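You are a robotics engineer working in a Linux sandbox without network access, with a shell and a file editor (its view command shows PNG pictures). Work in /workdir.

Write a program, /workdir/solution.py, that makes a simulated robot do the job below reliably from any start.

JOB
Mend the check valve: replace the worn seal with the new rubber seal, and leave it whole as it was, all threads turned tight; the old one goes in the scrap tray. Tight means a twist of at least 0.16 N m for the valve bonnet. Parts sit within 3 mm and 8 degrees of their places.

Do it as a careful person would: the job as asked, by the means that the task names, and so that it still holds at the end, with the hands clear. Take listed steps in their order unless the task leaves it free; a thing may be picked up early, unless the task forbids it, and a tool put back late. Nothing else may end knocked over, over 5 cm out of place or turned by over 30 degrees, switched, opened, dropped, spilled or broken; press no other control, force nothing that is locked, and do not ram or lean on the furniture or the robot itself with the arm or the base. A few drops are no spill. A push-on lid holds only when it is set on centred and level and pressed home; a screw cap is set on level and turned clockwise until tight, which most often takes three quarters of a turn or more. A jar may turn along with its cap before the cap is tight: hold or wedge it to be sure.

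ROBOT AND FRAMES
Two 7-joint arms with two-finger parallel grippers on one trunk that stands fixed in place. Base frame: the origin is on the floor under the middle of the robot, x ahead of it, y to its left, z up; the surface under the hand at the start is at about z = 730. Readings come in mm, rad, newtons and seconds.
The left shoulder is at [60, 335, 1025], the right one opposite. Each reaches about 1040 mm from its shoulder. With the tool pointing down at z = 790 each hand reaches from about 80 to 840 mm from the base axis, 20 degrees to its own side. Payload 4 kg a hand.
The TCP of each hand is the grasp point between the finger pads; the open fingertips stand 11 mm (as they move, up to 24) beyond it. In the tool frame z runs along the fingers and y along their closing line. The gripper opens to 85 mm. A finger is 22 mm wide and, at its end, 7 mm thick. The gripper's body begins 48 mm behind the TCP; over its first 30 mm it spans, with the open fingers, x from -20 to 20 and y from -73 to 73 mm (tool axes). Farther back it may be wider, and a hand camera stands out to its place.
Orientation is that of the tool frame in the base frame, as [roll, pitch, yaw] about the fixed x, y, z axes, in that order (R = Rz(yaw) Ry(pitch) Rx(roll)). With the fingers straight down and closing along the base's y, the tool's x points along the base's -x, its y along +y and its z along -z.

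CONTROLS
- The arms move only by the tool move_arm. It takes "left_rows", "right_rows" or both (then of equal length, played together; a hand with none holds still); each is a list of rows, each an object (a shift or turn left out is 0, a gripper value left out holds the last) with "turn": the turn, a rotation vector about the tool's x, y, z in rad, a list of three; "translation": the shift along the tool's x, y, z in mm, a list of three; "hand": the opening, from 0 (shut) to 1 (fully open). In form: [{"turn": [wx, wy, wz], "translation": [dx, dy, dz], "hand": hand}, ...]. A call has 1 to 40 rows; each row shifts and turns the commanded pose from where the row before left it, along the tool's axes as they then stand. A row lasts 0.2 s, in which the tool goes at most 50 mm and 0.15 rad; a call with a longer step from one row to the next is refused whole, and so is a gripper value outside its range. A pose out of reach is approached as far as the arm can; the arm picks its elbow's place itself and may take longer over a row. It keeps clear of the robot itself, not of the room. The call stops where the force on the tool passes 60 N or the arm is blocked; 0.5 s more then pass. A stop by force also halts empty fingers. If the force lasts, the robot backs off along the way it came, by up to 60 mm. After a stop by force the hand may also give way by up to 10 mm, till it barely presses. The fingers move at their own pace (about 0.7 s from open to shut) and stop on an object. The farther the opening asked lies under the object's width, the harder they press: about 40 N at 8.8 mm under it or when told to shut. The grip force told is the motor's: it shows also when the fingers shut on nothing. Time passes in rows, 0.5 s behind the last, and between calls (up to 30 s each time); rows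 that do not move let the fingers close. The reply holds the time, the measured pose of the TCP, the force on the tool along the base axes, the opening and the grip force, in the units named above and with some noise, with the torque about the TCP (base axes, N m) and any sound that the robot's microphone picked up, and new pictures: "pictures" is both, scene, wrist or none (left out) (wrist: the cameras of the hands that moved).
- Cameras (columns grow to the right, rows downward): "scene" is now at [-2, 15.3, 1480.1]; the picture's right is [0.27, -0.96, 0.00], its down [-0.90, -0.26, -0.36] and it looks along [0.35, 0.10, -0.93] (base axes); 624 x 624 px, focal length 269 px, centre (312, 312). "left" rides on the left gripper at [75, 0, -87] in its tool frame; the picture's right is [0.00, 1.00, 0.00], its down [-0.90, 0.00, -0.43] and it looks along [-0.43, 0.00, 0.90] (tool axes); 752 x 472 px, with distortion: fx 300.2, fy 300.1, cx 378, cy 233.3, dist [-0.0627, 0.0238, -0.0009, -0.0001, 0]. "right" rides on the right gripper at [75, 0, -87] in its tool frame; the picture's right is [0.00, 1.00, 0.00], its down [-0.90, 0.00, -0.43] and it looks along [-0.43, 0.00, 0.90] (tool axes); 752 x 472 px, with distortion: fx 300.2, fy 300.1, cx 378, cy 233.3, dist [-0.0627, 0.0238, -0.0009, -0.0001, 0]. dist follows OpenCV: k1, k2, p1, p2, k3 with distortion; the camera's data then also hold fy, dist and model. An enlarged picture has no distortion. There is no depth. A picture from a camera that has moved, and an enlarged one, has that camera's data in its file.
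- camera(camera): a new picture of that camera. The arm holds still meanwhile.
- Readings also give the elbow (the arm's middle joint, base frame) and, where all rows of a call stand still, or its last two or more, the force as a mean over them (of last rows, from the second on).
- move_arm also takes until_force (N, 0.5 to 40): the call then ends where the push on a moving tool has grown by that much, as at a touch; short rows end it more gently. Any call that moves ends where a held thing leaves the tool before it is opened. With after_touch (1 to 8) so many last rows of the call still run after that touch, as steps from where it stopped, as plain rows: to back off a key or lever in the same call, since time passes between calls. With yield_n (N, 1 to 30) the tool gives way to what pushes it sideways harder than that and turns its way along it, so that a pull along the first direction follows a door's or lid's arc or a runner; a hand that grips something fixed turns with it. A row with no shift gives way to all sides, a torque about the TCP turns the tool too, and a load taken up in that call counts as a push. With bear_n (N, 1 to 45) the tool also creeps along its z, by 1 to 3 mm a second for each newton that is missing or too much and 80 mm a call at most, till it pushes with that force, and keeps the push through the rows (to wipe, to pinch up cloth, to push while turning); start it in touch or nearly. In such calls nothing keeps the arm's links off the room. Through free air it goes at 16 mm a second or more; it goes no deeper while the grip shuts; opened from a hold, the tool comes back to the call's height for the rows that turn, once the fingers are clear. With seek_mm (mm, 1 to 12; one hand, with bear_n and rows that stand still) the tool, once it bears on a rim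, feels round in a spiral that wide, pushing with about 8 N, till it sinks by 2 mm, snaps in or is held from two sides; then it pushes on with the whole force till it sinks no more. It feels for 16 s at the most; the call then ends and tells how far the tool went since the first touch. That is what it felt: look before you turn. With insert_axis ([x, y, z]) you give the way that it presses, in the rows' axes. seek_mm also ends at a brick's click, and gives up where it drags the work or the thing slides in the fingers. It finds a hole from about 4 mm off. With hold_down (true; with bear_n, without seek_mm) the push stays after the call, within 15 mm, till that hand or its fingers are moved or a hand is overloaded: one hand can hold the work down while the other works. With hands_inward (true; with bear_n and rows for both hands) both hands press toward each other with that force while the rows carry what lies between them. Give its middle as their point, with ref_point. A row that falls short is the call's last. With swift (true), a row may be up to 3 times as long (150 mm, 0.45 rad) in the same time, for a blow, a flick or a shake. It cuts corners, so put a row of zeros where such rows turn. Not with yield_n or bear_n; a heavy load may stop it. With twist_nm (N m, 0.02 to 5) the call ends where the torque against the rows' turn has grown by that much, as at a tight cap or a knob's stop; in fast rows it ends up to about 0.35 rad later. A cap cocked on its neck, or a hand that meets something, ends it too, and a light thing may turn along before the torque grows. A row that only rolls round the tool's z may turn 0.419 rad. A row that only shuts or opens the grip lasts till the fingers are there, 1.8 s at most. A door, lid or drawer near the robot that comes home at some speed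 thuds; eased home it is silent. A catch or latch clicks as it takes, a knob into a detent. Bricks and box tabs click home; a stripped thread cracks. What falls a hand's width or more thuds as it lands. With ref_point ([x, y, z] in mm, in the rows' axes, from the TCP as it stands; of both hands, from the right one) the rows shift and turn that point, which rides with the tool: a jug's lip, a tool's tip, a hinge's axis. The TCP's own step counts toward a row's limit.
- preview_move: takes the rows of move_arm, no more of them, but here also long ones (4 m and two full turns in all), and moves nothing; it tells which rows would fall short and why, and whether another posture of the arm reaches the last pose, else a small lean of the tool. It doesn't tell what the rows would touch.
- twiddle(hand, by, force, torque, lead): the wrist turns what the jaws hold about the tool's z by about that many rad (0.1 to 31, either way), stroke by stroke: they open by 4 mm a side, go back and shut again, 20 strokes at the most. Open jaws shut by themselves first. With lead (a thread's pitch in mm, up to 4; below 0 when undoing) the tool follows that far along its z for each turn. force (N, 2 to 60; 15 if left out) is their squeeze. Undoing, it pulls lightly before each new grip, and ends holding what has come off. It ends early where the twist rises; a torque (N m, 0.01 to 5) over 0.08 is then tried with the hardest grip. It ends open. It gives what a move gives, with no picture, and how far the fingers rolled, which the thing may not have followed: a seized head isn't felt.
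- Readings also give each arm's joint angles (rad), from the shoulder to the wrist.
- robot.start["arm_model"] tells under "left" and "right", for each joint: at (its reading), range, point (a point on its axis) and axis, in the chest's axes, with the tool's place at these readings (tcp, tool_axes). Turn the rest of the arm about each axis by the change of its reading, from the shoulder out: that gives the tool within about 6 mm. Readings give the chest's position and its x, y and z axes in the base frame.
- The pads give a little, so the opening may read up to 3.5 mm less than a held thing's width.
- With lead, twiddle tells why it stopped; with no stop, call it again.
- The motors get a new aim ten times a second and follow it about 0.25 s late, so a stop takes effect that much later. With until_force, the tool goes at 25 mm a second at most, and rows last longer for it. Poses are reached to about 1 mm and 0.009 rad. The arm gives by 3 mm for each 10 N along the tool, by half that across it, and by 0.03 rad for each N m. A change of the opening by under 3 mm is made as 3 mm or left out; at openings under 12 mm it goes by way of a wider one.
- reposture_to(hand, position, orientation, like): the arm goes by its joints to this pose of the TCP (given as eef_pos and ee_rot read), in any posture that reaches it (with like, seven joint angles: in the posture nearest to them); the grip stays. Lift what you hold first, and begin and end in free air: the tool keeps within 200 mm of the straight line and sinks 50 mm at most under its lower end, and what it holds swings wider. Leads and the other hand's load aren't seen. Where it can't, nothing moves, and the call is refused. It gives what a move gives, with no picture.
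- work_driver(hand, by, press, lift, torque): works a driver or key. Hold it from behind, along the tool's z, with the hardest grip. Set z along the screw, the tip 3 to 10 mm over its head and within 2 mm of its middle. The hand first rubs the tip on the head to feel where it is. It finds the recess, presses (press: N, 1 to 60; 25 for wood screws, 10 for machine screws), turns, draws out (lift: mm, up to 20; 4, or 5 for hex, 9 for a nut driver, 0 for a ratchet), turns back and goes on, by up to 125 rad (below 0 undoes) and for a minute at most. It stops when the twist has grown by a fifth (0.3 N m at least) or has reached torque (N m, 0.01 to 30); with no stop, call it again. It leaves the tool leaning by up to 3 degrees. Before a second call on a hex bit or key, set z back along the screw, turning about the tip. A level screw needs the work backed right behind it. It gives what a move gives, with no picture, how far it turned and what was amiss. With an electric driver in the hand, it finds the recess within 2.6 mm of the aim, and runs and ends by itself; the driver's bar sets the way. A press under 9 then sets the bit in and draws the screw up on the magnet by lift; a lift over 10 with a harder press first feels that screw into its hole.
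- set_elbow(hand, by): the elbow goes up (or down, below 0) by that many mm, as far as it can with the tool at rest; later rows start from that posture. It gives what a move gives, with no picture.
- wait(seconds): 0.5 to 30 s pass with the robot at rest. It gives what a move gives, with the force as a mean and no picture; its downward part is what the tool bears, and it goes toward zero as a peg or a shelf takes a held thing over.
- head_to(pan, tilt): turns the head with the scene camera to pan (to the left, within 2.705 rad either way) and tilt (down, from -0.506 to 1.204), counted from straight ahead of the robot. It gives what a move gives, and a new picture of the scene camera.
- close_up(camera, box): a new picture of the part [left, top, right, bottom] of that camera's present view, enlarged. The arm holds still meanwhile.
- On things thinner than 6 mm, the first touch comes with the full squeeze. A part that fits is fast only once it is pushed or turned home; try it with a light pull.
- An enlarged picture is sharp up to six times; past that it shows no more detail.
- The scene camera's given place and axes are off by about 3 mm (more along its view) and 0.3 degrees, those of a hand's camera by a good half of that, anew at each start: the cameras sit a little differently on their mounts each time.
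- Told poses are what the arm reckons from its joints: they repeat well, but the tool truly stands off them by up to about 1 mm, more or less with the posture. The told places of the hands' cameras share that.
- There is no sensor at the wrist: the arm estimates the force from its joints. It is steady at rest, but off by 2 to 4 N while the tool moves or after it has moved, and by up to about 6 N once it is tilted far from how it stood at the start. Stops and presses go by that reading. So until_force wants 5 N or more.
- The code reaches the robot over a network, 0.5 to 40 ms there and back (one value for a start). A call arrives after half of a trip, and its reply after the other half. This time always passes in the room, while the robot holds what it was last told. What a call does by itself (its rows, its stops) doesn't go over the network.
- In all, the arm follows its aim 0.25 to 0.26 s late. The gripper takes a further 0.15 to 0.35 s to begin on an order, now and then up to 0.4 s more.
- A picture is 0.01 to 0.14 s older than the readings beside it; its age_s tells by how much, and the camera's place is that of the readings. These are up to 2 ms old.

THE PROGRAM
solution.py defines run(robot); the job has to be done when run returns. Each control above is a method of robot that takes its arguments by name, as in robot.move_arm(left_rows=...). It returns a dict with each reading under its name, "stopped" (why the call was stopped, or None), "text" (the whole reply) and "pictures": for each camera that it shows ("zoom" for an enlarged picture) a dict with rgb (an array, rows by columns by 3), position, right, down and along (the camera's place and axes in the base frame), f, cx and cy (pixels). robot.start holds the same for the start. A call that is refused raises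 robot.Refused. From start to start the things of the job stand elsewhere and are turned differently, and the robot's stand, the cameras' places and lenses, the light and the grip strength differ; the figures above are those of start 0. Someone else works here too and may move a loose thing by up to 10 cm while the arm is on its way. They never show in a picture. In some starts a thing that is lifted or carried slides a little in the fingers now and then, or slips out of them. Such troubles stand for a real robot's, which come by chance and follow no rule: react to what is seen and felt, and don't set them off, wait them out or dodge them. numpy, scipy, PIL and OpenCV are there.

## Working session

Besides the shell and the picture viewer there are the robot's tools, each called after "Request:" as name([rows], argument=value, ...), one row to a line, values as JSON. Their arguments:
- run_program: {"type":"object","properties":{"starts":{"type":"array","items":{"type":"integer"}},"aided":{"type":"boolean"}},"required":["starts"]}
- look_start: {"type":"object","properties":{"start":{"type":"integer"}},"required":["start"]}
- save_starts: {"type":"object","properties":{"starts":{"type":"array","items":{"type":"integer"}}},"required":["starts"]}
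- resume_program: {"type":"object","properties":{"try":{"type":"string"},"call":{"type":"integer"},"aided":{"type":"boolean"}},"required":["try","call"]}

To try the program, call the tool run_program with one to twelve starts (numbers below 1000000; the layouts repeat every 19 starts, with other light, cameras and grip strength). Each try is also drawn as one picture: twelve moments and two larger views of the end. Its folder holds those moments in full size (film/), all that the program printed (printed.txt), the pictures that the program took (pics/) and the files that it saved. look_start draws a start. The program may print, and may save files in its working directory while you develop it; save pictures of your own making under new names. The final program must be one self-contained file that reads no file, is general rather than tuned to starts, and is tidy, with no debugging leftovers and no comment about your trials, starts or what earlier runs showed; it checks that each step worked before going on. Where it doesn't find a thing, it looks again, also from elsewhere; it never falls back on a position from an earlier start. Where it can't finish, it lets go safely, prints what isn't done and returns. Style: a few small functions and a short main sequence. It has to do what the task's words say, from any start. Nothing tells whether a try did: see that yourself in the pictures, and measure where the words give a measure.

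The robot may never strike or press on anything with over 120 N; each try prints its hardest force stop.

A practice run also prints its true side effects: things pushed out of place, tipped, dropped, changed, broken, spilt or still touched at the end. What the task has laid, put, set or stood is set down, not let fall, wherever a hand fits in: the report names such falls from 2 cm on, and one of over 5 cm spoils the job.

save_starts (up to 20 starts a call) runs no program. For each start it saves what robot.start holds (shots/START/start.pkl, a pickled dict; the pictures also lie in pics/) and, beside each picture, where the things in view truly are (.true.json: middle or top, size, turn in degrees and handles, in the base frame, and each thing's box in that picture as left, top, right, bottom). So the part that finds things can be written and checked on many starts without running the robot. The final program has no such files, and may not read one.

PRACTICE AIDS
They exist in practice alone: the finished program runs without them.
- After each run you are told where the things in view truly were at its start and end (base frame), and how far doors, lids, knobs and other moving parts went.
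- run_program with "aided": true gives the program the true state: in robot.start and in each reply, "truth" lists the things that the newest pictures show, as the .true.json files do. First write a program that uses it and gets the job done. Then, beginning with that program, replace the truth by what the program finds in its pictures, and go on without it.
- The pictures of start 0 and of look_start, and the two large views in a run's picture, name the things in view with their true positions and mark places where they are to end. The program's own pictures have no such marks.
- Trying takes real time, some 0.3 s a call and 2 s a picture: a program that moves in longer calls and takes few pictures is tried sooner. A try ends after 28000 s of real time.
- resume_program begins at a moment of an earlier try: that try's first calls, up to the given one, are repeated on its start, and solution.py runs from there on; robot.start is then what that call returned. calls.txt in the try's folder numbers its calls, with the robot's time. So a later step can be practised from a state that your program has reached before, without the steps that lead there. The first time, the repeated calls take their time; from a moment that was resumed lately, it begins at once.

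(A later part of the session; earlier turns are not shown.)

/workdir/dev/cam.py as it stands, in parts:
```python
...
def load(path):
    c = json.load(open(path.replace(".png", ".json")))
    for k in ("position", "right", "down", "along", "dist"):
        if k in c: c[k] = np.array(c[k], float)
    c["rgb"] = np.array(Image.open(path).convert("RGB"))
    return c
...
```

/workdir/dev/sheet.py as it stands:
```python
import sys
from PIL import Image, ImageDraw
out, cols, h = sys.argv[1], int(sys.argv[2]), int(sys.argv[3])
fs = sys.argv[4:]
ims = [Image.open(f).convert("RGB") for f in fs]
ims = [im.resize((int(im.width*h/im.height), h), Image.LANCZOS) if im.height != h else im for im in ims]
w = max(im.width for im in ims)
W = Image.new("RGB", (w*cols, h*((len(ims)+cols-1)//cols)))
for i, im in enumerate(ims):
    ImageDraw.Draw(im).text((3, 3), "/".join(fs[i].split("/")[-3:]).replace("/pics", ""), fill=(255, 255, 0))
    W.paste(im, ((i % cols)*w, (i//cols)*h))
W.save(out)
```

View /tmp/a.png

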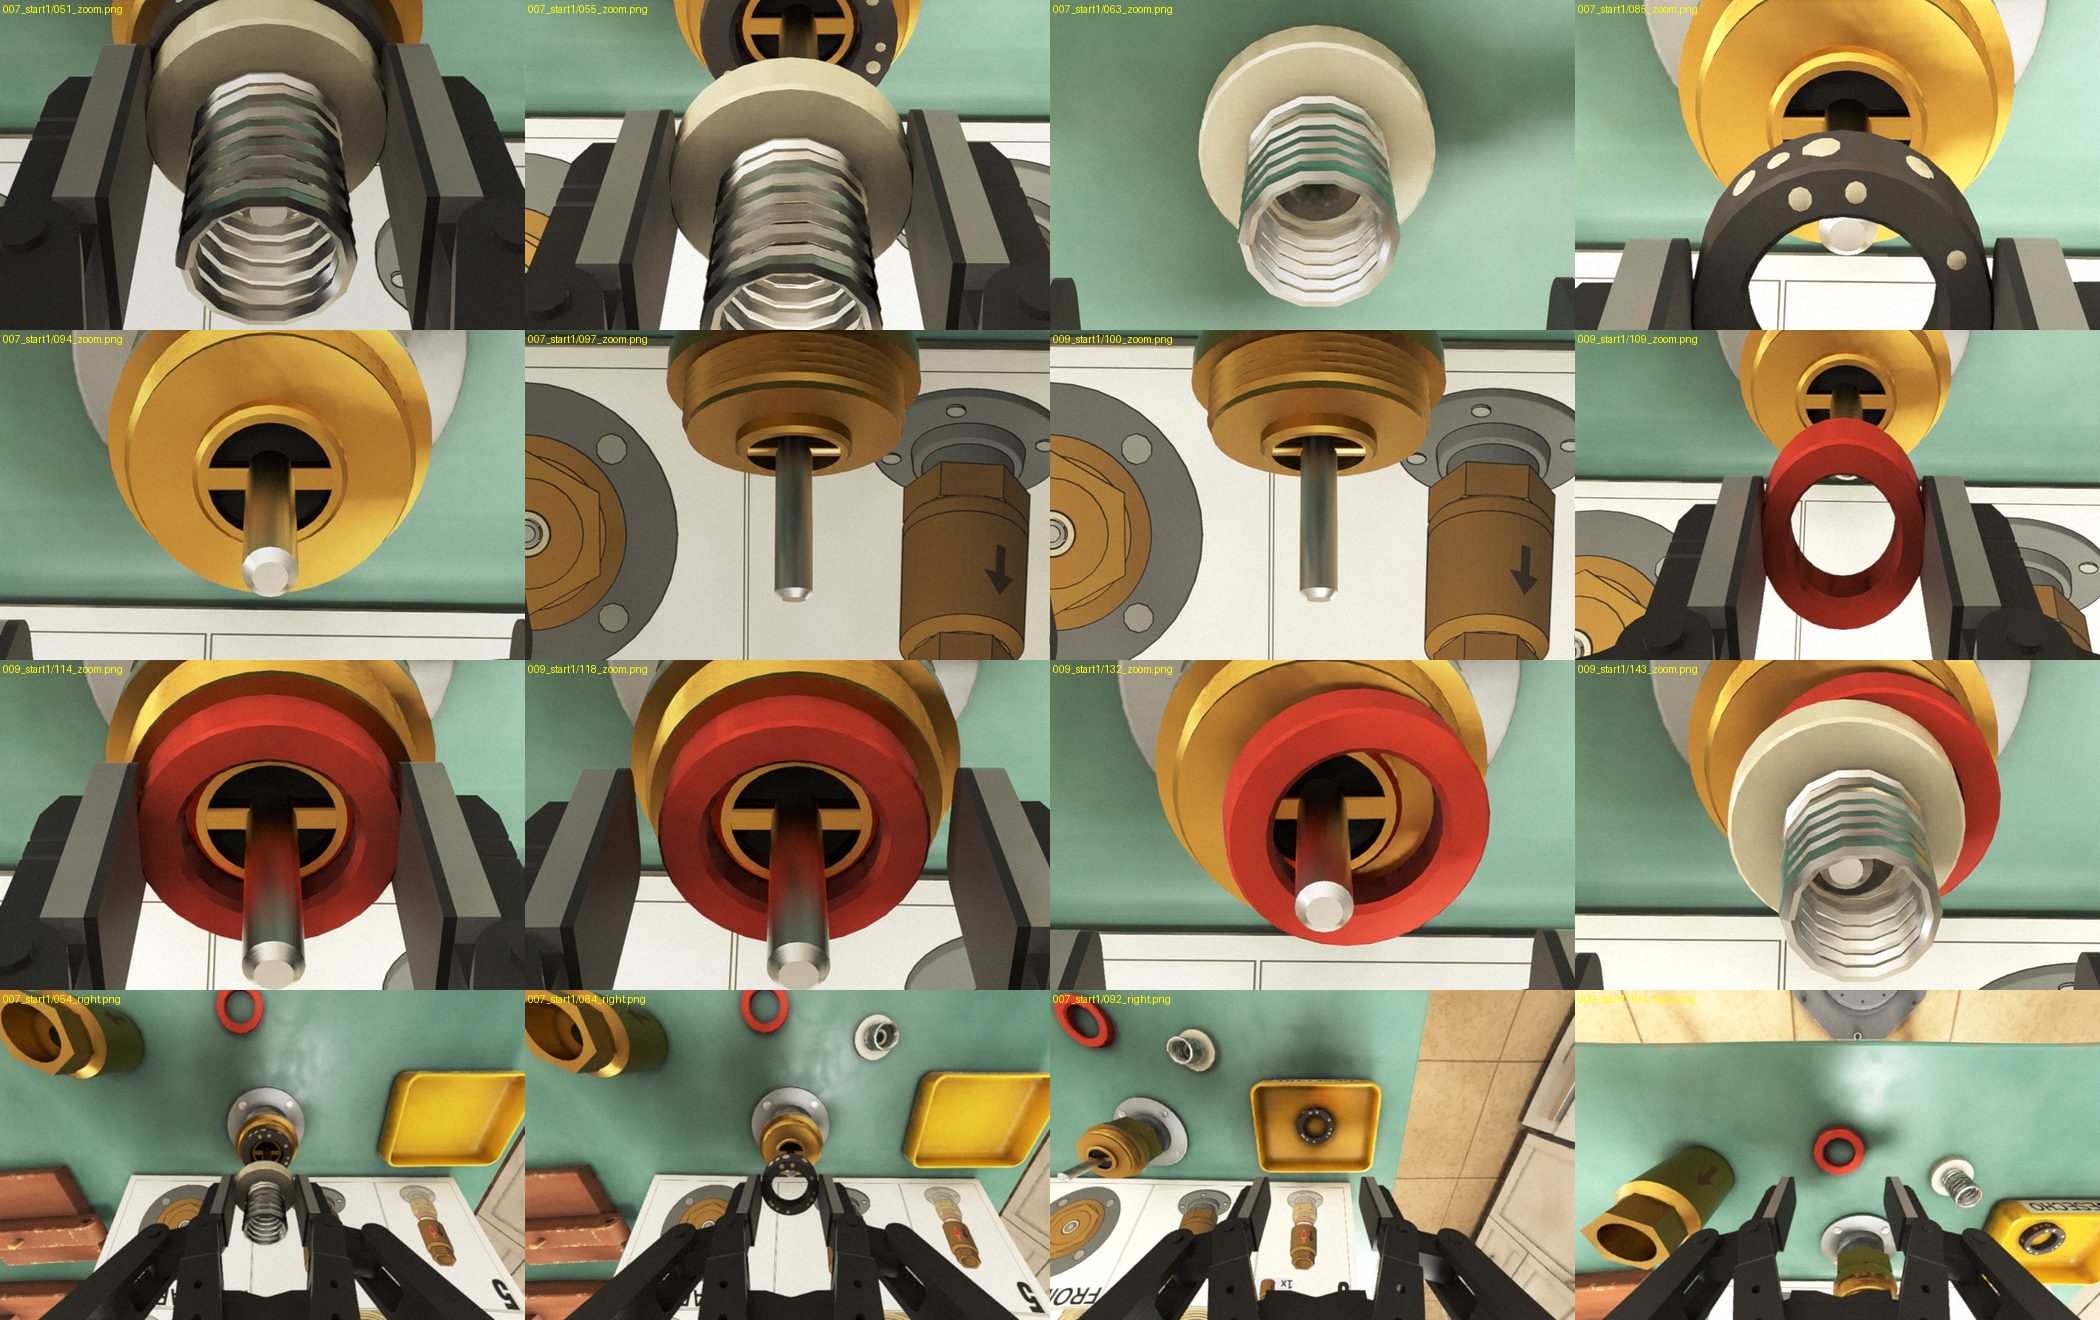

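```bash
cd /workdir; for n in 7 8 9 10; do echo "--- e$n"; cat dev/e$n.py; done; for r in 007 010 011 012 013; do echo "--- $r"; head -2 runs/${r}_start1/calls.txt; cut -c1-260 runs/${r}_start1/printed.txt | grep -v "^left\|^right" | head -40; done
```

```text
--- e7
def run(robot):
    L, A = Arm(robot, "left"), Arm(robot, "right")
    A.pic()
    V = np.array([460., -50., 0])
    def log(tag):
        t = truth(A.r)["worn seal"]
        print(tag, "z", A.p[2], "w", A.width, A.r["right_finger_force"], "ring", t["centre"], t["tilt"], "offset %.1f" % (A.p[2] - sum(t["foot_top_z"]) / 2 + 4.5), (A.r["stopped"] or "")[:70])
    for w, step in [(30, 45), (36, 45), (33, 45), (0, 45), (24, 45), (39, 45), (30, 12), (36, 12), (33, 22)]:
        print("---", w, step)
        t = truth(A.r)["worn seal"]
        A.go([t["centre"][0], t["centre"][1], 840], down(), hand=55/85)
        A.go([t["centre"][0], t["centre"][1], 822], down())
        A.grip(w); log("grip")
        A.go(V + [0, 0, 835], down()); 
        A.go(V + [0, 0, 880], down(), step=step); log("lift")
        if w in (0, 24): A.zoom(A.p + [0, 0, -18], 60)
        A.play([{}] * 4); log("wait")
        A.go(V + [0, 0, 842], down(), step=15); log("down")
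        A.go(V + [0, 0, 822], down(), step=4, until_force=10); log("seat")
        A.grip(55); log("open")
--- e8
def run(robot):
    L, A = Arm(robot, "left"), Arm(robot, "right")
    A.pic()
    V = np.array([460., -50., 0])
    def log(tag):
        t = truth(A.r)["worn seal"]
        print(tag, "z", A.p[2], "F", A.r["right_force"], "w", A.width, A.r["right_finger_force"], "ring", t["centre"], t["tilt"], "offset %.1f" % (A.p[2] - sum(t["foot_top_z"]) / 2 + 4.5), (A.r["stopped"] or "")[:70])
    for light, w, step in [(40.5, 30, 25), (40.5, 30, 50), (40.5, 33, 25), (40, 30, 12), (40, 27, 25), (40, 30, 50), (40, 36, 25), (40, 30, 25), (40, 27, 50), (40, 33, 50)]:
        print("---", light, w, step)
        t = truth(A.r)["worn seal"]
        A.go([t["centre"][0], t["centre"][1], 822], down(), hand=55/85)
        A.grip(light); log("grip")
        A.go(V + [0, 0, 829], down())
        A.go(V + [0, 7, 829], down())
        A.go(V + [0, 7, 817], down(), step=3, until_force=20); log("press")
        A.grip(w)
        A.go(V + [0, 0, 830], down()); log("centred")
        A.go(V + [0, 0, 879], down(), step=step); log("lift")
        A.go(V + [0, 0, 834], down(), step=15); log("down")
        A.go(V + [0, 0, 822], down(), step=4, until_force=10)
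        A.grip(55); log("open")
--- e9
def run(robot):
    L, A = Arm(robot, "left"), Arm(robot, "right")
    A.pic()
    V = np.array([460., -50., 0])
    def log(tag):
        t = truth(A.r)["rubber seal"]
        print(tag, "z", A.p[2], "w", A.width, A.r["right_finger_force"], "ring", t["centre"], t["tilt"], "offset %.1f" % (A.p[2] - sum(t["foot_top_z"]) / 2 + 4.5), (A.r["stopped"] or "")[:70])
    A.go(V + [0, 0, 880], down())
    A.go([345, -73, 880], down())
    A.pic()
    for seq in [(30, 24, 15, 24, 30, 33, 36, 39), (36, 36, 30, 24), (33, 33), (30,), (27,), (33,), (36,), (30,), (27,), (39, 35, 30)]:
        print("---", seq)
        t = truth(A.r)["rubber seal"]; S = np.array([t["centre"][0], t["centre"][1], 0])
        A.go(S + [0, 0, 770], down(), hand=55/85)
        A.go(S + [0, 0, 754], down())
        A.grip(seq[0]); log("grip")
        A.go(S + [0, 0, 800], down(), step=25); log("lift")
        A.go(S + [0, 0, 775], down(), step=25); log("low")
        for w in seq[1:]:
            A.grip(w); log("to %d" % w)
        A.go(S + [0, 0, 762], down(), step=25)
        A.grip(55); log("open")
--- e10
def run(robot):
    L, A = Arm(robot, "left"), Arm(robot, "right")
    A.pic()
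    V = np.array([460., -50., 0])
    def log(tag):
        t = truth(A.r)["worn seal"]
        rel = A.R.T @ (np.array(t["centre"]) - A.p)
        print(tag, "z", A.p[2], "F", A.r["right_force"], "w", A.width, A.r["right_finger_force"], "ring", t["centre"], t["tilt"], "rel", rel.round(1), (A.r["stopped"] or "")[:70])
    def at(z, roll, **kw):
        R = Rot.from_euler("x", roll).as_matrix() @ down()
        return V + [0, 0, z] - R[:, 2] * 19.5, R
    def tilt(z, a, b):
        for r in np.linspace(a, b, 3)[1:]:
            A.go(*at(z, r))
    A.grip(30); log("grip")
    A.go(V + [0, 0, 829], down())
    A.go(V + [9, 0, 829], down()); A.play([{}] * 3); log("shifted")
    A.go(V + [0, 0, 829], down())
    A.go(V + [0, 0, 822], down()); A.grip(55)
    for k, (roll, w, step) in enumerate([(0.7, 29, 20), (0.7, 29, 10), (0.7, 29, 40), (0.5, 29, 20), (0.5, 29, 10), (0.7, 29, 20), (0.7, 26, 20), (0.5, 26, 20), (0.7, 29, 20)]):
        print("---", roll, w, step)
        t = truth(A.r)["worn seal"]
        A.go([t["centre"][0], t["centre"][1], 822], down(), hand=55/85)
        A.grip(w); log("grip")
        A.go(*at(823, 0))
        A.go(*at(823, roll)); log("tilted")
        if k == 0: A.zoom(V + [0, 0, 823], 90); robot.camera(camera="scene"); print(A.r["text"])
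        A.go(*at(863, roll), step=step); log("lift")
        A.go(*at(863, 0)); log("level")
        A.go(V + [0, 0, 834], down(), step=15); log("down")
        A.go(V + [0, 0, 822], down(), step=4, until_force=10)
        A.grip(55)
--- 007
1 4.1 s move_arm
2 6.2 s move_arm
lifted t 178.9 p [459.7, -51.0, 874.1] rot [-3.14, 0.004, 3.135] F [0.3, 0.0, -0.6] T [-0.07, 0.0, -0.15] w 38.0 33.9 j7 1.953 stop None
   truth {'name': 'rubber seal', 'centre': [345.0, -73.0, 734.0], 'size': [42.0, 42.0, 9.0], 'yaw': -133.0, 'tilt': 0, 'foot_top_z': [730.0, 739.0]}
   truth {'name': 'valve disc', 'centre': [460.0, -51.0, 860.0], 'size': [38.0, 38.0, 18.0], 'yaw': -90.0, 'tilt': 0, 'foot_top_z': [851.0, 869.0]}
   truth {'name': 'valve spring', 'centre': [460.0, -51.0, 874.0], 'size': [23.0, 23.0, 28.0], 'yaw': -90.0, 'tilt': 0, 'foot_top_z': [860.0, 888.0]}
   truth {'name': 'valve bonnet', 'centre': [370.0, -200.0, 770.0], 'size': [59.0, 59.0, 81.0], 'yaw': -147.0, 'tilt': 0, 'foot_top_z': [730.0, 811.0]}
   truth {'name': 'worn seal', 'centre': [460.0, -50.0, 802.0], 'size': [42.0, 42.0, 9.0], 'yaw': -90.0, 'tilt': 0, 'foot_top_z': [798.0, 807.0]}
carried t 180.9 p [369.6, 30.4, 879.8] rot [3.139, -0.005, 3.141] F [0.4, 0.7, 0.5] T [-0.13, 0.04, -0.03] w 38.0 33.5 j7 1.724 stop None
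low t 182.7 p [370.5, 29.9, 763.0] rot [3.14, 0.0, -3.14] F [0.5, 0.5, 1.4] T [-0.11, -0.08, -0.1] w 38.0 34.6 j7 1.592 stop None
touch t 185.3 p [369.9, 30.1, 753.2] rot [-3.135, 0.001, -3.14] F [1.1, 0.3, 1.9] T [-0.12, 0.11, 0.01] w 38.0 34.4 j7 1.578 stop stopped in row 9 (right hand): the force on the tool changed by as much as was asked; the commanded pose now lies on the row's lin
open t 186.5 p [369.8, 30.2, 753.2] rot [-3.135, 0.001, -3.14] F [1.1, 0.7, 1.4] T [-0.14, 0.11, 0.0] w 54.8 0.1 j7 1.578 stop None
up t 187.8 p [370.3, 28.9, 809.5] rot [3.138, 0.002, -3.14] F [0.4, -0.1, -0.2] T [-0.13, 0.14, -0.06] w 54.8 0.1 j7 1.646 stop None
   truth {'name': 'rubber seal', 'centre': [345.0, -73.0, 734.0], 'size': [42.0, 42.0, 9.0], 'yaw': -133.0, 'tilt': 0, 'foot_top_z': [730.0, 739.0]}
   truth {'name': 'valve disc', 'centre': [370.0, 30.0, 739.0], 'size': [38.0, 38.0, 18.0], 'yaw': -90.0, 'tilt': 0, 'foot_top_z': [730.0, 748.0]}
   truth {'name': 'valve spring', 'centre': [370.0, 30.0, 753.0], 'size': [23.0, 23.0, 28.0], 'yaw': -90.0, 'tilt': 0, 'foot_top_z': [739.0, 767.0]}
   truth {'name': 'valve bonnet', 'centre': [370.0, -200.0, 770.0], 'size': [59.0, 59.0, 81.0], 'yaw': -147.0, 'tilt': 0, 'foot_top_z': [730.0, 811.0]}
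   truth {'name': 'worn seal', 'centre': [460.0, -50.0, 802.0], 'size': [42.0, 42.0, 9.0], 'yaw': -90.0, 'tilt': 0, 'foot_top_z': [798.0, 807.0]}
up t 188.8 p [369.3, 30.5, 880.7] rot [3.136, 0.004, -3.14] F [0.7, -0.1, 0.4] T [-0.07, 0.1, -0.1] w 54.8 0.1 j7 1.724 stop None
over t 190.2 p [459.7, -50.5, 879.1] rot [-3.138, -0.007, 3.136] F [1.1, 0.9, -0.4] T [-0.05, 0.1, -0.06] w 54.8 0.0 j7 1.977 stop None
  wait t 191.2 p [459.8, -50.7, 879.3] rot [-3.135, -0.005, 3.136] F [1.6, 0.7, -0.3] T [-0.03, 0.16, -0.09] w 54.8 0.0 j7 1.976 stop None
  wait t 192.2 p [459.8, -50.7, 879.2] rot [-3.135, -0.005, 3.136] F [1.6, 0.8, -0.2] T [-0.07, 0.17, -0.07] w 54.8 0.1 j7 1.976 stop None
  corr t 193.0 p [460.0, -49.7, 880.3] rot [3.138, 0.002, -3.138] F [-0.1, -0.3, -1.0] T [0.09, -0.07, -0.1] w 54.8 0.2 j7 1.979 stop None
  corr t 193.7 p [459.4, -49.7, 879.7] rot [-3.138, -0.004, 3.138] F [0.3, 0.3, -0.2] T [-0.03, -0.05, -0.05] w 54.8 0.0 j7 1.974 stop None
  corr t 194.4 p [460.7, -49.9, 880.5] rot [-3.138, -0.002, 3.138] F [0.9, 0.1, 0.3] T [-0.03, 0.02, -0.08] w 54.8 0.0 j7 1.977 stop None
  corr t 195.2 p [459.9, -50.4, 879.4] rot [3.135, 0.005, -3.136] F [0.0, 0.7, 0.3] T [-0.07, -0.11, -0.05] w 54.8 0.0 j7 1.981 stop None
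at seal t 196.6 p [460.2, -49.8, 821.9] rot [-3.137, 0.001, 3.14] F [0.0, -1.2, 0.3] T [0.26, -0.16, 0.08] w 54.8 0.0 j7 1.915 stop None
grip 43 t 197.8 p [460.1, -49.7, 821.9] rot [-3.137, 0.001, 3.14] F [-0.1, -1.3, 0.4] T [0.26, -0.18, 0.07] w 42.9 0.0 j7 1.915 stop None
grip 40 t 199.1 p [460.1, -49.7, 821.9] rot [-3.137, 0.001, 3.14] F [0.0, -1.3, 0.3] T [0.27, -0.15, 0.05] w 42.0 5.4 j7 1.915 stop None
grip 36 t 200.8 p [460.1, -49.7, 821.9] rot [-3.137, 0.001, 3.14] F [-0.2, -1.3, 0.3] T [0.27, -0.18, 0.06] w 42.0 20.0 j7 1.915 stop None
lift 5 t 202.0 p [460.1, -49.6, 827.1] rot [-3.138, 0.003, 3.14] F [-0.2, -0.9, 0.1] T [0.28, -0.21, 0.07] w 42.0 20.8 j7 1.92 stop None
lift 50 t 203.3 p [460.0, -50.3, 872.4] rot [-3.138, 0.003, 3.14] F [0.0, -0.3, 0.3] T [-0.04, -0.11, -0.08] w 36.0 2.4 j7 1.969 stop stopped in row 5 (right hand): the held thing left the tool; the commanded pose is now the measured one
   truth {'name': 'rubber seal', 'centre': [345.0, -73.0, 734.0], 'size': [42.0, 42.0, 9.0], 'yaw': -133.0, 'tilt': 0, 'foot_top_z': [730.0, 739.0]}
   truth {'name': 'valve disc', 'centre': [370.0, 30.0, 739.0], 'size': [38.0, 38.0, 18.0], 'yaw': -90.0, 'tilt': 0, 'foot_top_z': [730.0, 748.0]}
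   truth {'name': 'valve spring', 'centre': [370.0, 30.0, 753.0], 'size': [23.0, 23.0, 28.0], 'yaw': -90.0, 'tilt': 0, 'foot_top_z': [739.0, 767.0]}
   truth {'name': 'valve bonnet', 'centre': [370.0, -200.0, 770.0], 'size': [59.0, 59.0, 81.0], 'yaw': -147.0, 'tilt': 0, 'foot_top_z': [730.0, 811.0]}
   truth {'name': 'worn seal', 'centre': [460.0, -51.0, 849.0], 'size': [42.0, 42.0, 9.0], 'yaw': -90.0, 'tilt': 0, 'foot_top_z': [844.0, 854.0]}
carried t 205.9 p [450.2, 149.7, 877.8] rot [-3.138, 0.001, 3.14] F [-0.2, -0.9, 0.6] T [-0.03, -0.11, -0.06] w 36.0 2.0 j7 1.881 stop None
low t 207.6 p [449.6, 150.2, 767.2] rot [3.139, -0.002, 3.14] F [0.5, -0.4, 1.2] T [0.01, -0.05, 0.03] w 36.0 2.5 j7 1.827 stop None
touch t 209.7 p [450.4, 150.4, 760.6] rot [3.14, -0.002, -3.136] F [1.1, 1.6, 1.3] T [-0.25, 0.05, -0.04] w 36.0 1.6 j7 1.824 stop stopped in row 8 (right hand): the force on the tool changed by as much as was asked; the commanded pose now lies on the row's li
open t 211.6 p [449.0, 151.2, 760.4] rot [3.14, -0.002, -3.136] F [1.8, 0.5, 2.0] T [-0.09, 0.12, -0.05] w 55.7 0.0 j7 1.822 stop None
up t 212.7 p [449.9, 149.2, 880.7] rot [3.14, 0.003, 3.142] F [-0.7, 0.9, 0.8] T [-0.19, -0.2, -0.05] w 55.7 0.1 j7 1.881 stop None
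--- 010
1 4.1 s move_arm
2 6.2 s move_arm
--- 30 45
grip z 821.9 w 42.0 34.0 ring [460.0, -50.0, 803.0] 0 offset 23.9 
lift z 880.1 w 31.6 5.3 ring [460.0, -50.0, 857.0] 0 offset 27.1 
wait z 879.8 w 31.6 4.6 ring [460.0, -50.0, 857.0] 0 offset 27.3 
down z 841.5 w 39.7 26.7 ring [460.0, -51.0, 820.0] 1 offset 26.5 
seat z 823.7 w 42.0 33.2 ring [460.0, -50.0, 803.0] 0 offset 25.7 
open z 823.7 w 54.8 0.1 ring [460.0, -51.0, 802.0] 0 offset 25.7 
--- 36 45
grip z 821.5 w 42.0 20.4 ring [460.0, -51.0, 803.0] 1 offset 23.0 
lift z 879.7 w 40.9 2.1 ring [460.0, -53.0, 805.0] 7 offset 79.2 stopped in row 2 (right hand): the held thing left the tool; the comma
wait z 879.4 w 36.0 0.0 ring [459.0, -52.0, 804.0] 5 offset 79.9 
down z 841.9 w 36.0 0.1 ring [459.0, -52.0, 804.0] 5 offset 42.4 
seat z 830.0 w 36.0 0.2 ring [460.0, -52.0, 804.0] 5 offset 30.0 stopped in row 5 (right hand): the force on the tool changed by as muc
open z 830.0 w 55.1 0.0 ring [460.0, -52.0, 804.0] 5 offset 30.0 
--- 33 45
grip z 822.5 w 42.0 34.0 ring [460.0, -54.0, 807.0] 1 offset 20.0 
lift z 879.6 w 33.6 0.1 ring [460.0, -49.0, 804.0] 4 offset 80.1 stopped in row 1 (right hand): the held thing left the tool; the comma
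wait z 879.7 w 33.6 0.1 ring [460.0, -50.0, 802.0] 0 offset 81.7 
down z 841.6 w 33.6 0.0 ring [460.0, -50.0, 802.0] 0 offset 43.6 
seat z 831.0 w 23.2 0.1 ring [460.0, -50.0, 802.0] 0 offset 33.0 stopped in row 5 (right hand): the force on the tool changed by as muc
open z 829.6 w 55.7 0.0 ring [460.0, -50.0, 802.0] 0 offset 31.6 
--- 0 45
grip z 821.1 w 42.0 33.4 ring [460.0, -51.0, 803.0] 0 offset 23.1 
lift z 879.8 w 22.3 30.1 ring [460.0, -50.0, 855.0] 1 offset 28.8 
wait z 879.8 w 22.3 30.1 ring [460.0, -50.0, 855.0] 1 offset 28.8 
down z 841.5 w 14.8 0.4 ring [459.0, -48.0, 804.0] 6 offset 41.5 stopped in row 3 (right hand): the held thing left the tool; the comma
seat z 841.5 w 8.1 33.3 ring [459.0, -49.0, 804.0] 3 offset 42.0 stopped in row 3 (right hand): the force on the tool changed by as muc
open z 841.5 w 55.1 0.1 ring [459.0, -49.0, 804.0] 3 offset 42.0 
--- 24 45
grip z 821.7 w 42.0 34.4 ring [459.0, -49.0, 804.0] 3 offset 22.2 
lift z 880.2 w 26.7 10.3 ring [460.0, -51.0, 859.0] 2 offset 26.2 
wait z 880.1 w 26.7 9.7 ring [460.0, -51.0, 859.0] 2 offset 26.1 
down z 841.9 w 38.3 34.6 ring [460.0, -51.0, 821.0] 2 offset 24.9 
seat z 823.2 w 42.0 33.5 ring [460.0, -50.0, 803.0] 1 offset 24.7 
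open z 821.6 w 54.8 0.0 ring [460.0, -50.0, 802.0] 0 offset 23.6 
--- 39 45
grip z 821.3 w 42.0 9.3 ring [460.0, -50.0, 803.0] 0 offset 23.3 
lift z 880.2 w 38.9 1.4 ring [459.0, -50.0, 858.0] 1 offset 27.2 
wait z 879.8 w 38.9 0.6 ring [459.0, -50.0, 857.0] 1 offset 27.3 
down z 841.6 w 41.2 7.1 ring [460.0, -51.0, 819.0] 1 offset 27.1 
--- 011
1 4.1 s move_arm
2 6.2 s move_arm
--- 40.5 30 25
grip z 822.1 F [-0.6, -1.3, -0.3] w 42.0 4.6 ring [460.0, -51.0, 803.0] 0 offset 24.1 
press z 820.2 F [-0.3, -2.1, 9.0] w 42.9 8.8 ring [460.0, -44.0, 805.0] 8 offset 19.7 
centred z 828.7 F [-0.2, 0.1, -0.4] w 42.9 31.2 ring [460.0, -51.0, 814.0] 8 offset 19.7 
lift z 877.7 F [0.4, 0.5, -0.1] w 40.0 0.1 ring [458.0, -51.0, 836.0] 18 offset 45.7 
down z 865.9 F [0.0, 0.1, 0.6] w 29.9 0.1 ring [460.0, -50.0, 802.0] 0 offset 67.9 stopped in row 1 (right hand): the held thing left the tool; the comma
open z 830.5 F [0.1, 1.3, 1.1] w 54.8 0.0 ring [460.0, -50.0, 802.0] 0 offset 32.5 
--- 40.5 30 50
grip z 821.7 F [1.1, -0.5, 3.4] w 42.0 3.7 ring [460.0, -51.0, 803.0] 0 offset 23.7 
press z 820.1 F [1.1, 0.8, 8.9] w 42.3 7.9 ring [461.0, -44.0, 805.0] 8 offset 19.1 
centred z 828.5 F [1.7, -0.4, -0.7] w 41.5 28.8 ring [460.0, -51.0, 814.0] 2 offset 19.5 
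lift z 878.0 F [-0.2, -0.8, 1.1] w 31.3 4.6 ring [460.0, -50.0, 859.0] 2 offset 23.5 
down z 833.2 F [0.4, 0.9, 1.6] w 39.7 29.6 ring [459.0, -50.0, 815.0] 2 offset 22.7 
open z 821.8 F [0.5, -0.8, 1.5] w 55.7 0.1 ring [460.0, -50.0, 802.0] 0 offset 23.8 
--- 40.5 33 25
grip z 821.9 F [1.2, 1.3, 2.0] w 41.5 3.3 ring [460.0, -51.0, 803.0] 0 offset 23.9 
press z 820.2 F [-0.1, 0.1, 6.4] w 41.5 2.3 ring [461.0, -44.0, 806.0] 2 offset 18.7 
centred z 828.6 F [1.6, -0.4, -0.6] w 41.5 0.1 ring [460.0, -50.0, 815.0] 1 offset 18.1 
lift z 878.4 F [0.4, -0.4, -0.6] w 32.5 3.6 ring [460.0, -51.0, 861.0] 1 offset 21.9 stopped in row 2 (right hand): the held thing left the tool; the comma
down z 833.2 F [-0.3, 0.4, 1.7] w 39.7 22.3 ring [460.0, -49.0, 817.0] 1 offset 20.7 
open z 822.1 F [-0.2, 0.1, 0.5] w 55.1 0.2 ring [460.0, -50.0, 802.0] 0 offset 24.1 
--- 40 30 12
grip z 822.3 F [0.1, 0.2, 0.6] w 41.2 2.6 ring [460.0, -50.0, 803.0] 0 offset 24.3 
press z 820.4 F [-0.5, 0.3, 7.5] w 40.9 1.1 ring [460.0, -43.0, 806.0] 2 offset 18.9 
centred z 827.9 F [0.3, 0.3, 1.4] w 40.9 29.4 ring [460.0, -50.0, 814.0] 2 offset 18.4 
lift z 878.2 F [0.4, -1.3, -0.4] w 30.4 5.0 ring [460.0, -50.0, 859.0] 0 offset 23.2 
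down z 833.4 F [0.5, -0.6, 0.4] w 38.9 26.8 ring [459.0, -50.0, 815.0] 0 offset 22.9 
open z 821.3 F [-0.2, 0.3, 0.5] w 54.8 0.0 ring [460.0, -50.0, 802.0] 0 offset 23.3 
--- 40 27 25
grip z 821.3 F [-0.3, 0.3, 0.6] w 40.3 2.1 ring [460.0, -50.0, 802.0] 0 offset 23.3 
press z 820.5 F [1.2, -0.3, 6.9] w 41.2 4.0 ring [461.0, -44.0, 805.0] 6 offset 19.5 
centred z 828.3 F [-0.1, 0.1, -0.5] w 41.2 30.3 ring [460.0, -50.0, 813.0] 6 offset 19.3 
lift z 878.1 F [-0.4, -0.8, 0.4] w 27.5 7.2 ring [460.0, -50.0, 857.0] 2 offset 26.1 
down z 832.8 F [0.3, 0.3, 2.1] w 28.1 0.1 ring [460.0, -45.0, 805.0] 8 offset 32.3 stopped in row 3 (right hand): the held thing left the tool; the comma
open z 831.7 F [0.0, 0.2, 1.2] w 55.1 0.1 ring [460.0, -43.0, 805.0] 8 offset 31.2 
--- 40 30 50
grip z 821.3 F [-0.6, 0.9, 1.9] w 41.5 2.5 ring [460.0, -43.0, 805.0] 9 offset 20.8 
press z 820.6 F [-1.6, 0.2, 8.7] w 41.2 5.8 ring [460.0, -43.0, 805.0] 8 offset 20.1 
centred z 828.7 F [-0.6, 1.6, 0.0] w 41.2 30.9 ring [460.0, -51.0, 813.0] 8 offset 20.2 
lift z 877.8 F [0.7, 0.2, 1.0] w 31.3 5.1 ring [460.0, -50.0, 858.0] 9 offset 24.3 
--- 012
1 4.1 s move_arm
2 6.2 s move_arm
--- (30, 24, 15, 24, 30, 33, 36, 39)
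grip z 755.0 w 31.3 3.8 ring [345.0, -74.0, 734.0] 0 offset 25.0 
lift z 799.9 w 31.3 4.3 ring [345.0, -74.0, 779.0] 0 offset 24.9 
low z 774.3 w 31.3 3.8 ring [345.0, -74.0, 754.0] 0 offset 25.3 
to 24 z 774.8 w 26.1 9.7 ring [345.0, -74.0, 753.0] 0 offset 26.3 
to 15 z 774.8 w 21.5 30.2 ring [345.0, -74.0, 752.0] 0 offset 26.8 
to 24 z 774.8 w 26.4 9.6 ring [345.0, -74.0, 750.0] 0 offset 28.8 
to 30 z 774.8 w 29.9 0.1 ring [345.0, -74.0, 734.0] 0 offset 44.8 
to 33 z 774.8 w 33.1 0.0 ring [345.0, -74.0, 734.0] 0 offset 44.8 
to 36 z 774.8 w 36.0 0.0 ring [345.0, -74.0, 734.0] 0 offset 44.8 
to 39 z 774.8 w 39.1 0.1 ring [345.0, -74.0, 734.0] 0 offset 44.8 
open z 762.5 w 55.1 0.2 ring [345.0, -74.0, 734.0] 0 offset 32.5 
--- (36, 36, 30, 24)
grip z 754.7 w 36.8 1.4 ring [345.0, -74.0, 734.0] 0 offset 24.7 
lift z 799.9 w 39.1 0.4 ring [345.0, -74.0, 778.0] 0 offset 25.9 
low z 774.5 w 35.7 0.1 ring [344.0, -75.0, 737.0] 9 offset 41.5 stopped in row 1 (right hand): the held thing left the tool; the comma
to 36 z 774.5 w 35.7 0.0 ring [344.0, -76.0, 734.0] 0 offset 44.5 
to 30 z 774.5 w 30.4 0.1 ring [344.0, -76.0, 734.0] 0 offset 44.5 
to 24 z 774.5 w 23.5 0.0 ring [344.0, -76.0, 734.0] 0 offset 44.5 
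open z 761.8 w 55.7 0.0 ring [344.0, -76.0, 734.0] 0 offset 31.8 
--- (33, 33)
grip z 754.9 w 31.9 4.0 ring [344.0, -76.0, 734.0] 0 offset 24.9 
lift z 799.8 w 31.9 3.9 ring [344.0, -77.0, 780.0] 0 offset 24.8 
low z 774.8 w 31.9 3.1 ring [344.0, -76.0, 754.0] 0 offset 24.8 
to 33 z 775.0 w 31.9 3.5 ring [344.0, -76.0, 755.0] 0 offset 25.0 
open z 762.0 w 54.8 0.0 ring [345.0, -76.0, 734.0] 0 offset 32.0 
--- (30,)
grip z 755.0 w 31.3 4.4 ring [344.0, -76.0, 734.0] 0 offset 25.0 
lift z 799.7 w 31.3 4.2 ring [345.0, -77.0, 779.0] 0 offset 24.7 
low z 774.5 w 31.3 3.5 ring [344.0, -77.0, 754.0] 0 offset 24.5 
open z 761.9 w 55.1 0.1 ring [344.0, -77.0, 734.0] 0 offset 31.9 
--- (27,)
grip z 755.0 w 29.3 6.1 ring [344.0, -77.0, 734.0] 0 offset 25.0 
lift z 799.5 w 29.3 6.1 ring [345.0, -78.0, 779.0] 0 offset 25.5 
low z 774.5 w 29.3 5.7 ring [344.0, -77.0, 754.0] 0 offset 25.5 
open z 761.9 w 54.8 0.0 ring [344.0, -77.0, 734.0] 0 offset 31.9 
--- (33,)
grip z 754.6 w 33.9 2.9 ring [344.0, -77.0, 734.0] 0 offset 24.6 
lift z 800.1 w 33.6 2.2 ring [345.0, -78.0, 780.0] 0 offset 24.6 
low z 774.6 w 33.6 2.3 ring [344.0, -78.0, 754.0] 0 offset 24.6 
--- 013
1 4.1 s move_arm
2 6.2 s move_arm
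grip z 822.0 F [-0.6, -0.9, 0.3] w 42.0 34.0 ring [460.0, -50.0, 803.0] 0 rel [ 0.1 -0.4 19. ] 
shifted z 829.2 F [-0.2, -0.6, 0.7] w 42.0 33.1 ring [469.0, -51.0, 810.0] 1 rel [ 0.1 -0.7 19.2] 
--- 0.7 29 20
grip z 822.2 F [0.5, -0.5, 0.9] w 42.0 34.1 ring [460.0, -51.0, 803.0] 0 rel [ 0.  -1.2 19.2] 
tilted z 838.4 F [1.9, -0.8, -0.7] w 42.0 34.0 ring [460.0, -50.0, 823.0] 40 rel [ 0.4 -0.4 19.8] 
time: 207.8
chest position: [0.1, -0.0, 1024.7]
chest axes: [[1.0, 0.0, 0.0], [0.0, 1.0, 0.0], [0.0, 0.0, 1.0]]
head pan, tilt: [0.197, 1.182]
lift z 878.3 F [2.7, 0.0, -0.2] w 30.7 5.1 ring [460.0, -49.0, 861.0] 38 rel [ 0.1 -0.7 21.9] 
level z 883.0 F [1.3, -0.5, 2.2] w 30.7 5.1 ring [460.0, -51.0, 860.0] 2 rel [ 0.2 -0.5 23. ] 
down z 834.1 F [1.5, -1.1, 3.8] w 41.5 34.0 ring [460.0, -50.0, 813.0] 2 rel [-0.3 -0.1 21.1] 
--- 0.7 29 10
grip z 820.8 F [0.6, 1.0, 1.4] w 42.0 33.9 ring [460.0, -51.0, 803.0] 0 rel [ 0.4 -0.8 17.8] 
tilted z 837.4 F [3.2, 0.0, -0.5] w 42.0 34.0 ring [459.0, -51.0, 823.0] 40 rel [ 0.9 -0.6 18.3] 
lift z 877.8 F [2.9, 0.0, -0.6] w 30.7 4.6 ring [459.0, -50.0, 862.0] 38 rel [ 0.7  0.  20.6] 
level z 881.9 F [0.5, -0.3, 1.2] w 30.7 5.4 ring [460.0, -51.0, 861.0] 2 rel [-0.1 -0.6 20.9] 
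down z 833.7 F [-0.5, -0.4, 0.4] w 41.5 34.5 ring [459.0, -51.0, 814.0] 1 rel [ 0.5 -0.6 19.7] 
--- 0.7 29 40
grip z 821.4 F [0.8, 0.7, 1.6] w 42.0 33.6 ring [459.0, -50.0, 802.0] 0 rel [-0.6 -0.4 19.4] 
tilted z 838.3 F [4.0, -1.4, -0.9] w 42.0 34.1 ring [461.0, -50.0, 824.0] 40 rel [-1.  -0.1 18.7] 
lift z 877.6 F [2.5, -1.7, -0.1] w 31.3 5.7 ring [461.0, -49.0, 861.0] 38 rel [-0.8 -0.  21.7] 
level z 882.0 F [0.9, 0.1, 0.9] w 30.7 5.0 ring [461.0, -50.0, 860.0] 0 rel [-0.9 -0.3 22. ] 
down z 833.4 F [0.1, -0.9, 0.6] w 41.5 33.5 ring [461.0, -50.0, 812.0] 1 rel [-1.   0.  21.4] 
--- 0.5 29 20
grip z 820.8 F [0.4, -0.3, 1.4] w 41.5 34.3 ring [460.0, -51.0, 803.0] 0 rel [ 1.5 -1.  17.8] 
tilted z 839.8 F [2.3, -0.7, 1.5] w 41.5 34.1 ring [458.0, -51.0, 824.0] 29 rel [ 2.1 -0.4 17.8] 
lift z 879.5 F [2.6, -0.8, 0.4] w 30.4 5.3 ring [459.0, -50.0, 861.0] 27 rel [ 1.4 -0.  21.1] 
level z 882.2 F [1.3, 0.6, 0.0] w 30.4 5.1 ring [459.0, -51.0, 861.0] 1 rel [ 1.  -0.3 21.2] 
down z 832.6 F [0.4, 0.6, 0.5] w 40.0 33.5 ring [459.0, -50.0, 812.0] 1 rel [ 0.7 -0.2 20.6] 
--- 0.5 29 10
grip z 821.0 F [0.3, 0.8, 0.9] w 41.5 33.9 ring [460.0, -50.0, 803.0] 0 rel [-1.1  0.1 18. ] 
tilted z 839.4 F [1.4, 0.3, -0.4] w 41.5 34.4 ring [461.0, -50.0, 823.0] 29 rel [-1.1 -0.1 18.7] 
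lift z 880.2 F [1.4, -0.1, -0.8] w 26.7 0.2 ring [461.0, -51.0, 804.0] 4 rel [ -1.1 -28.5  71.3] stopped in row 5 (right hand): the held thing left the tool; the comma
level z 882.5 F [-1.0, 1.2, 0.2] w 28.4 0.1 ring [460.0, -50.0, 802.0] 0 rel [ 0.1  0.4 80.5] 
down z 833.8 F [-0.2, -0.4, 2.8] w 28.4 0.1 ring [460.0, -50.0, 802.0] 0 rel [-0.1  0.2 31.8] 
--- 0.7 29 20
grip z 822.3 F [0.8, 1.3, 2.0] w 42.0 33.8 ring [460.0, -50.0, 803.0] 0 rel [-0.9  0.2 19.3] 
tilted z 837.6 F [2.1, 0.1, -1.1] w 42.0 33.1 ring [461.0, -50.0, 823.0] 40 rel [-1.2  0.1 19.2] 
lift z 877.1 F [3.0, 0.1, -0.9] w 30.4 5.5 ring [460.0, -49.0, 860.0] 39 rel [-0.5 -0.4 22. ] stopped in row 3 (right hand): the held thing left the tool; the comma
```

```bash
cd /workdir; python3 - <<'EOF'
import json,glob,numpy as np
for s in range(19):
    T={}
    for f in glob.glob(f"shots/{s}/pics/*.true.json")+glob.glob(f"shots/{s}/*.true.json"):
        d=json.load(open(f))
        d=d if isinstance(d,list) else d.get("things",d)
        for t in d: T[t["name"]]=t
    g=lambda n: np.array(T[n].get("centre",T[n].get("top"))) if n in T else np.full(3,np.nan)
    V=g("valve bonnet")
    print(s,"V",V[:2],"seal-V",(g("rubber seal")-V)[:2],"tray-V",(g("scrap tray")-V)[:2],"leaf-V",(g("check valve leaflet")-V)[:2],T.get("check valve leaflet",{}).get("yaw"),"press",(g("press lid")-V)[:2], sorted(set(T)-{"rubber seal","scrap tray","check valve leaflet","valve bonnet","press lid","scrap"}))
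EOF
python3 dev/sheet.py /tmp/a.png 5 400 $(for s in 0 1 2 3 4 5 6 7 8 9 10 11 12 13 14 15 16 17 18; do ls shots/$s/pics/*scene.png; done)
```

```text
0 V [410.  50.] seal-V [-31. -95.] tray-V [-10. 200.] leaf-V [187.  69.] -86.0 press [ 134. -316.] ['valve spring']
1 V [460. -50.] seal-V [-115.  -23.] tray-V [-10. 200.] leaf-V [163.  34.] -91.0 press [nan nan] ['valve spring']
2 V [410.   0.] seal-V [   2. -141.] tray-V [-10. 200.] leaf-V [222.  82.] -89.0 press [nan nan] ['valve spring']
3 V [510.   0.] seal-V [  -9. -218.] tray-V [-10. 200.] leaf-V [205.  53.] -94.0 press [ 134. -316.] ['valve spring']
4 V [410.   0.] seal-V [  75. -124.] tray-V [-10. 200.] leaf-V [240.  45.] -90.0 press [ 134. -316.] ['valve spring']
5 V [510. -50.] seal-V [  8. -99.] tray-V [-10. 200.] leaf-V [nan nan] None press [nan nan] ['valve spring']
6 V [560.  50.] seal-V [-52.  73.] tray-V [-10. 200.] leaf-V [nan nan] None press [nan nan] []
7 V [ 410. -100.] seal-V [ -21. -248.] tray-V [-10. 200.] leaf-V [225.  53.] -87.0 press [ 134. -316.] ['hinge pin', 'valve spring']
8 V [410.  50.] seal-V [ -61. -272.] tray-V [-10. 200.] leaf-V [175.  30.] -86.0 press [ 134. -316.] ['hinge pin', 'valve spring']
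9 V [410.   0.] seal-V [18. 92.] tray-V [-10. 200.] leaf-V [199.  31.] -86.0 press [ 134. -316.] ['valve spring']
10 V [460.   0.] seal-V [-13. -92.] tray-V [-10. 200.] leaf-V [234.  49.] -86.0 press [ 134. -316.] ['valve spring']
11 V [460.  50.] seal-V [  37. -135.] tray-V [-10. 200.] leaf-V [219.  65.] -83.0 press [ 134. -316.] ['valve spring']
12 V [460. -50.] seal-V [  -7. -141.] tray-V [-10. 200.] leaf-V [187.  43.] -80.0 press [nan nan] ['valve spring']
13 V [510.   0.] seal-V [-61. -56.] tray-V [-10. 200.] leaf-V [170.  39.] -87.0 press [ 134. -316.] ['valve spring']
14 V [460.   0.] seal-V [ -74. -134.] tray-V [-10. 200.] leaf-V [184.  75.] -92.0 press [ 134. -316.] ['valve spring']
15 V [510.  50.] seal-V [ -70. -164.] tray-V [-10. 200.] leaf-V [181.  19.] -86.0 press [nan nan] ['valve spring']
16 V [ 460. -100.] seal-V [-120. -200.] tray-V [-10. 200.] leaf-V [176.  69.] -93.0 press [ 134. -316.] ['hinge pin', 'valve spring']
17 V [410. 100.] seal-V [  -9. -121.] tray-V [-10. 200.] leaf-V [194.  40.] -83.0 press [ 134. -316.] ['valve spring']
18 V [510. -50.] seal-V [ -38. -202.] tray-V [-10. 200.] leaf-V [248.  23.] -90.0 press [ 134. -316.] ['hinge pin', 'valve spring']
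```

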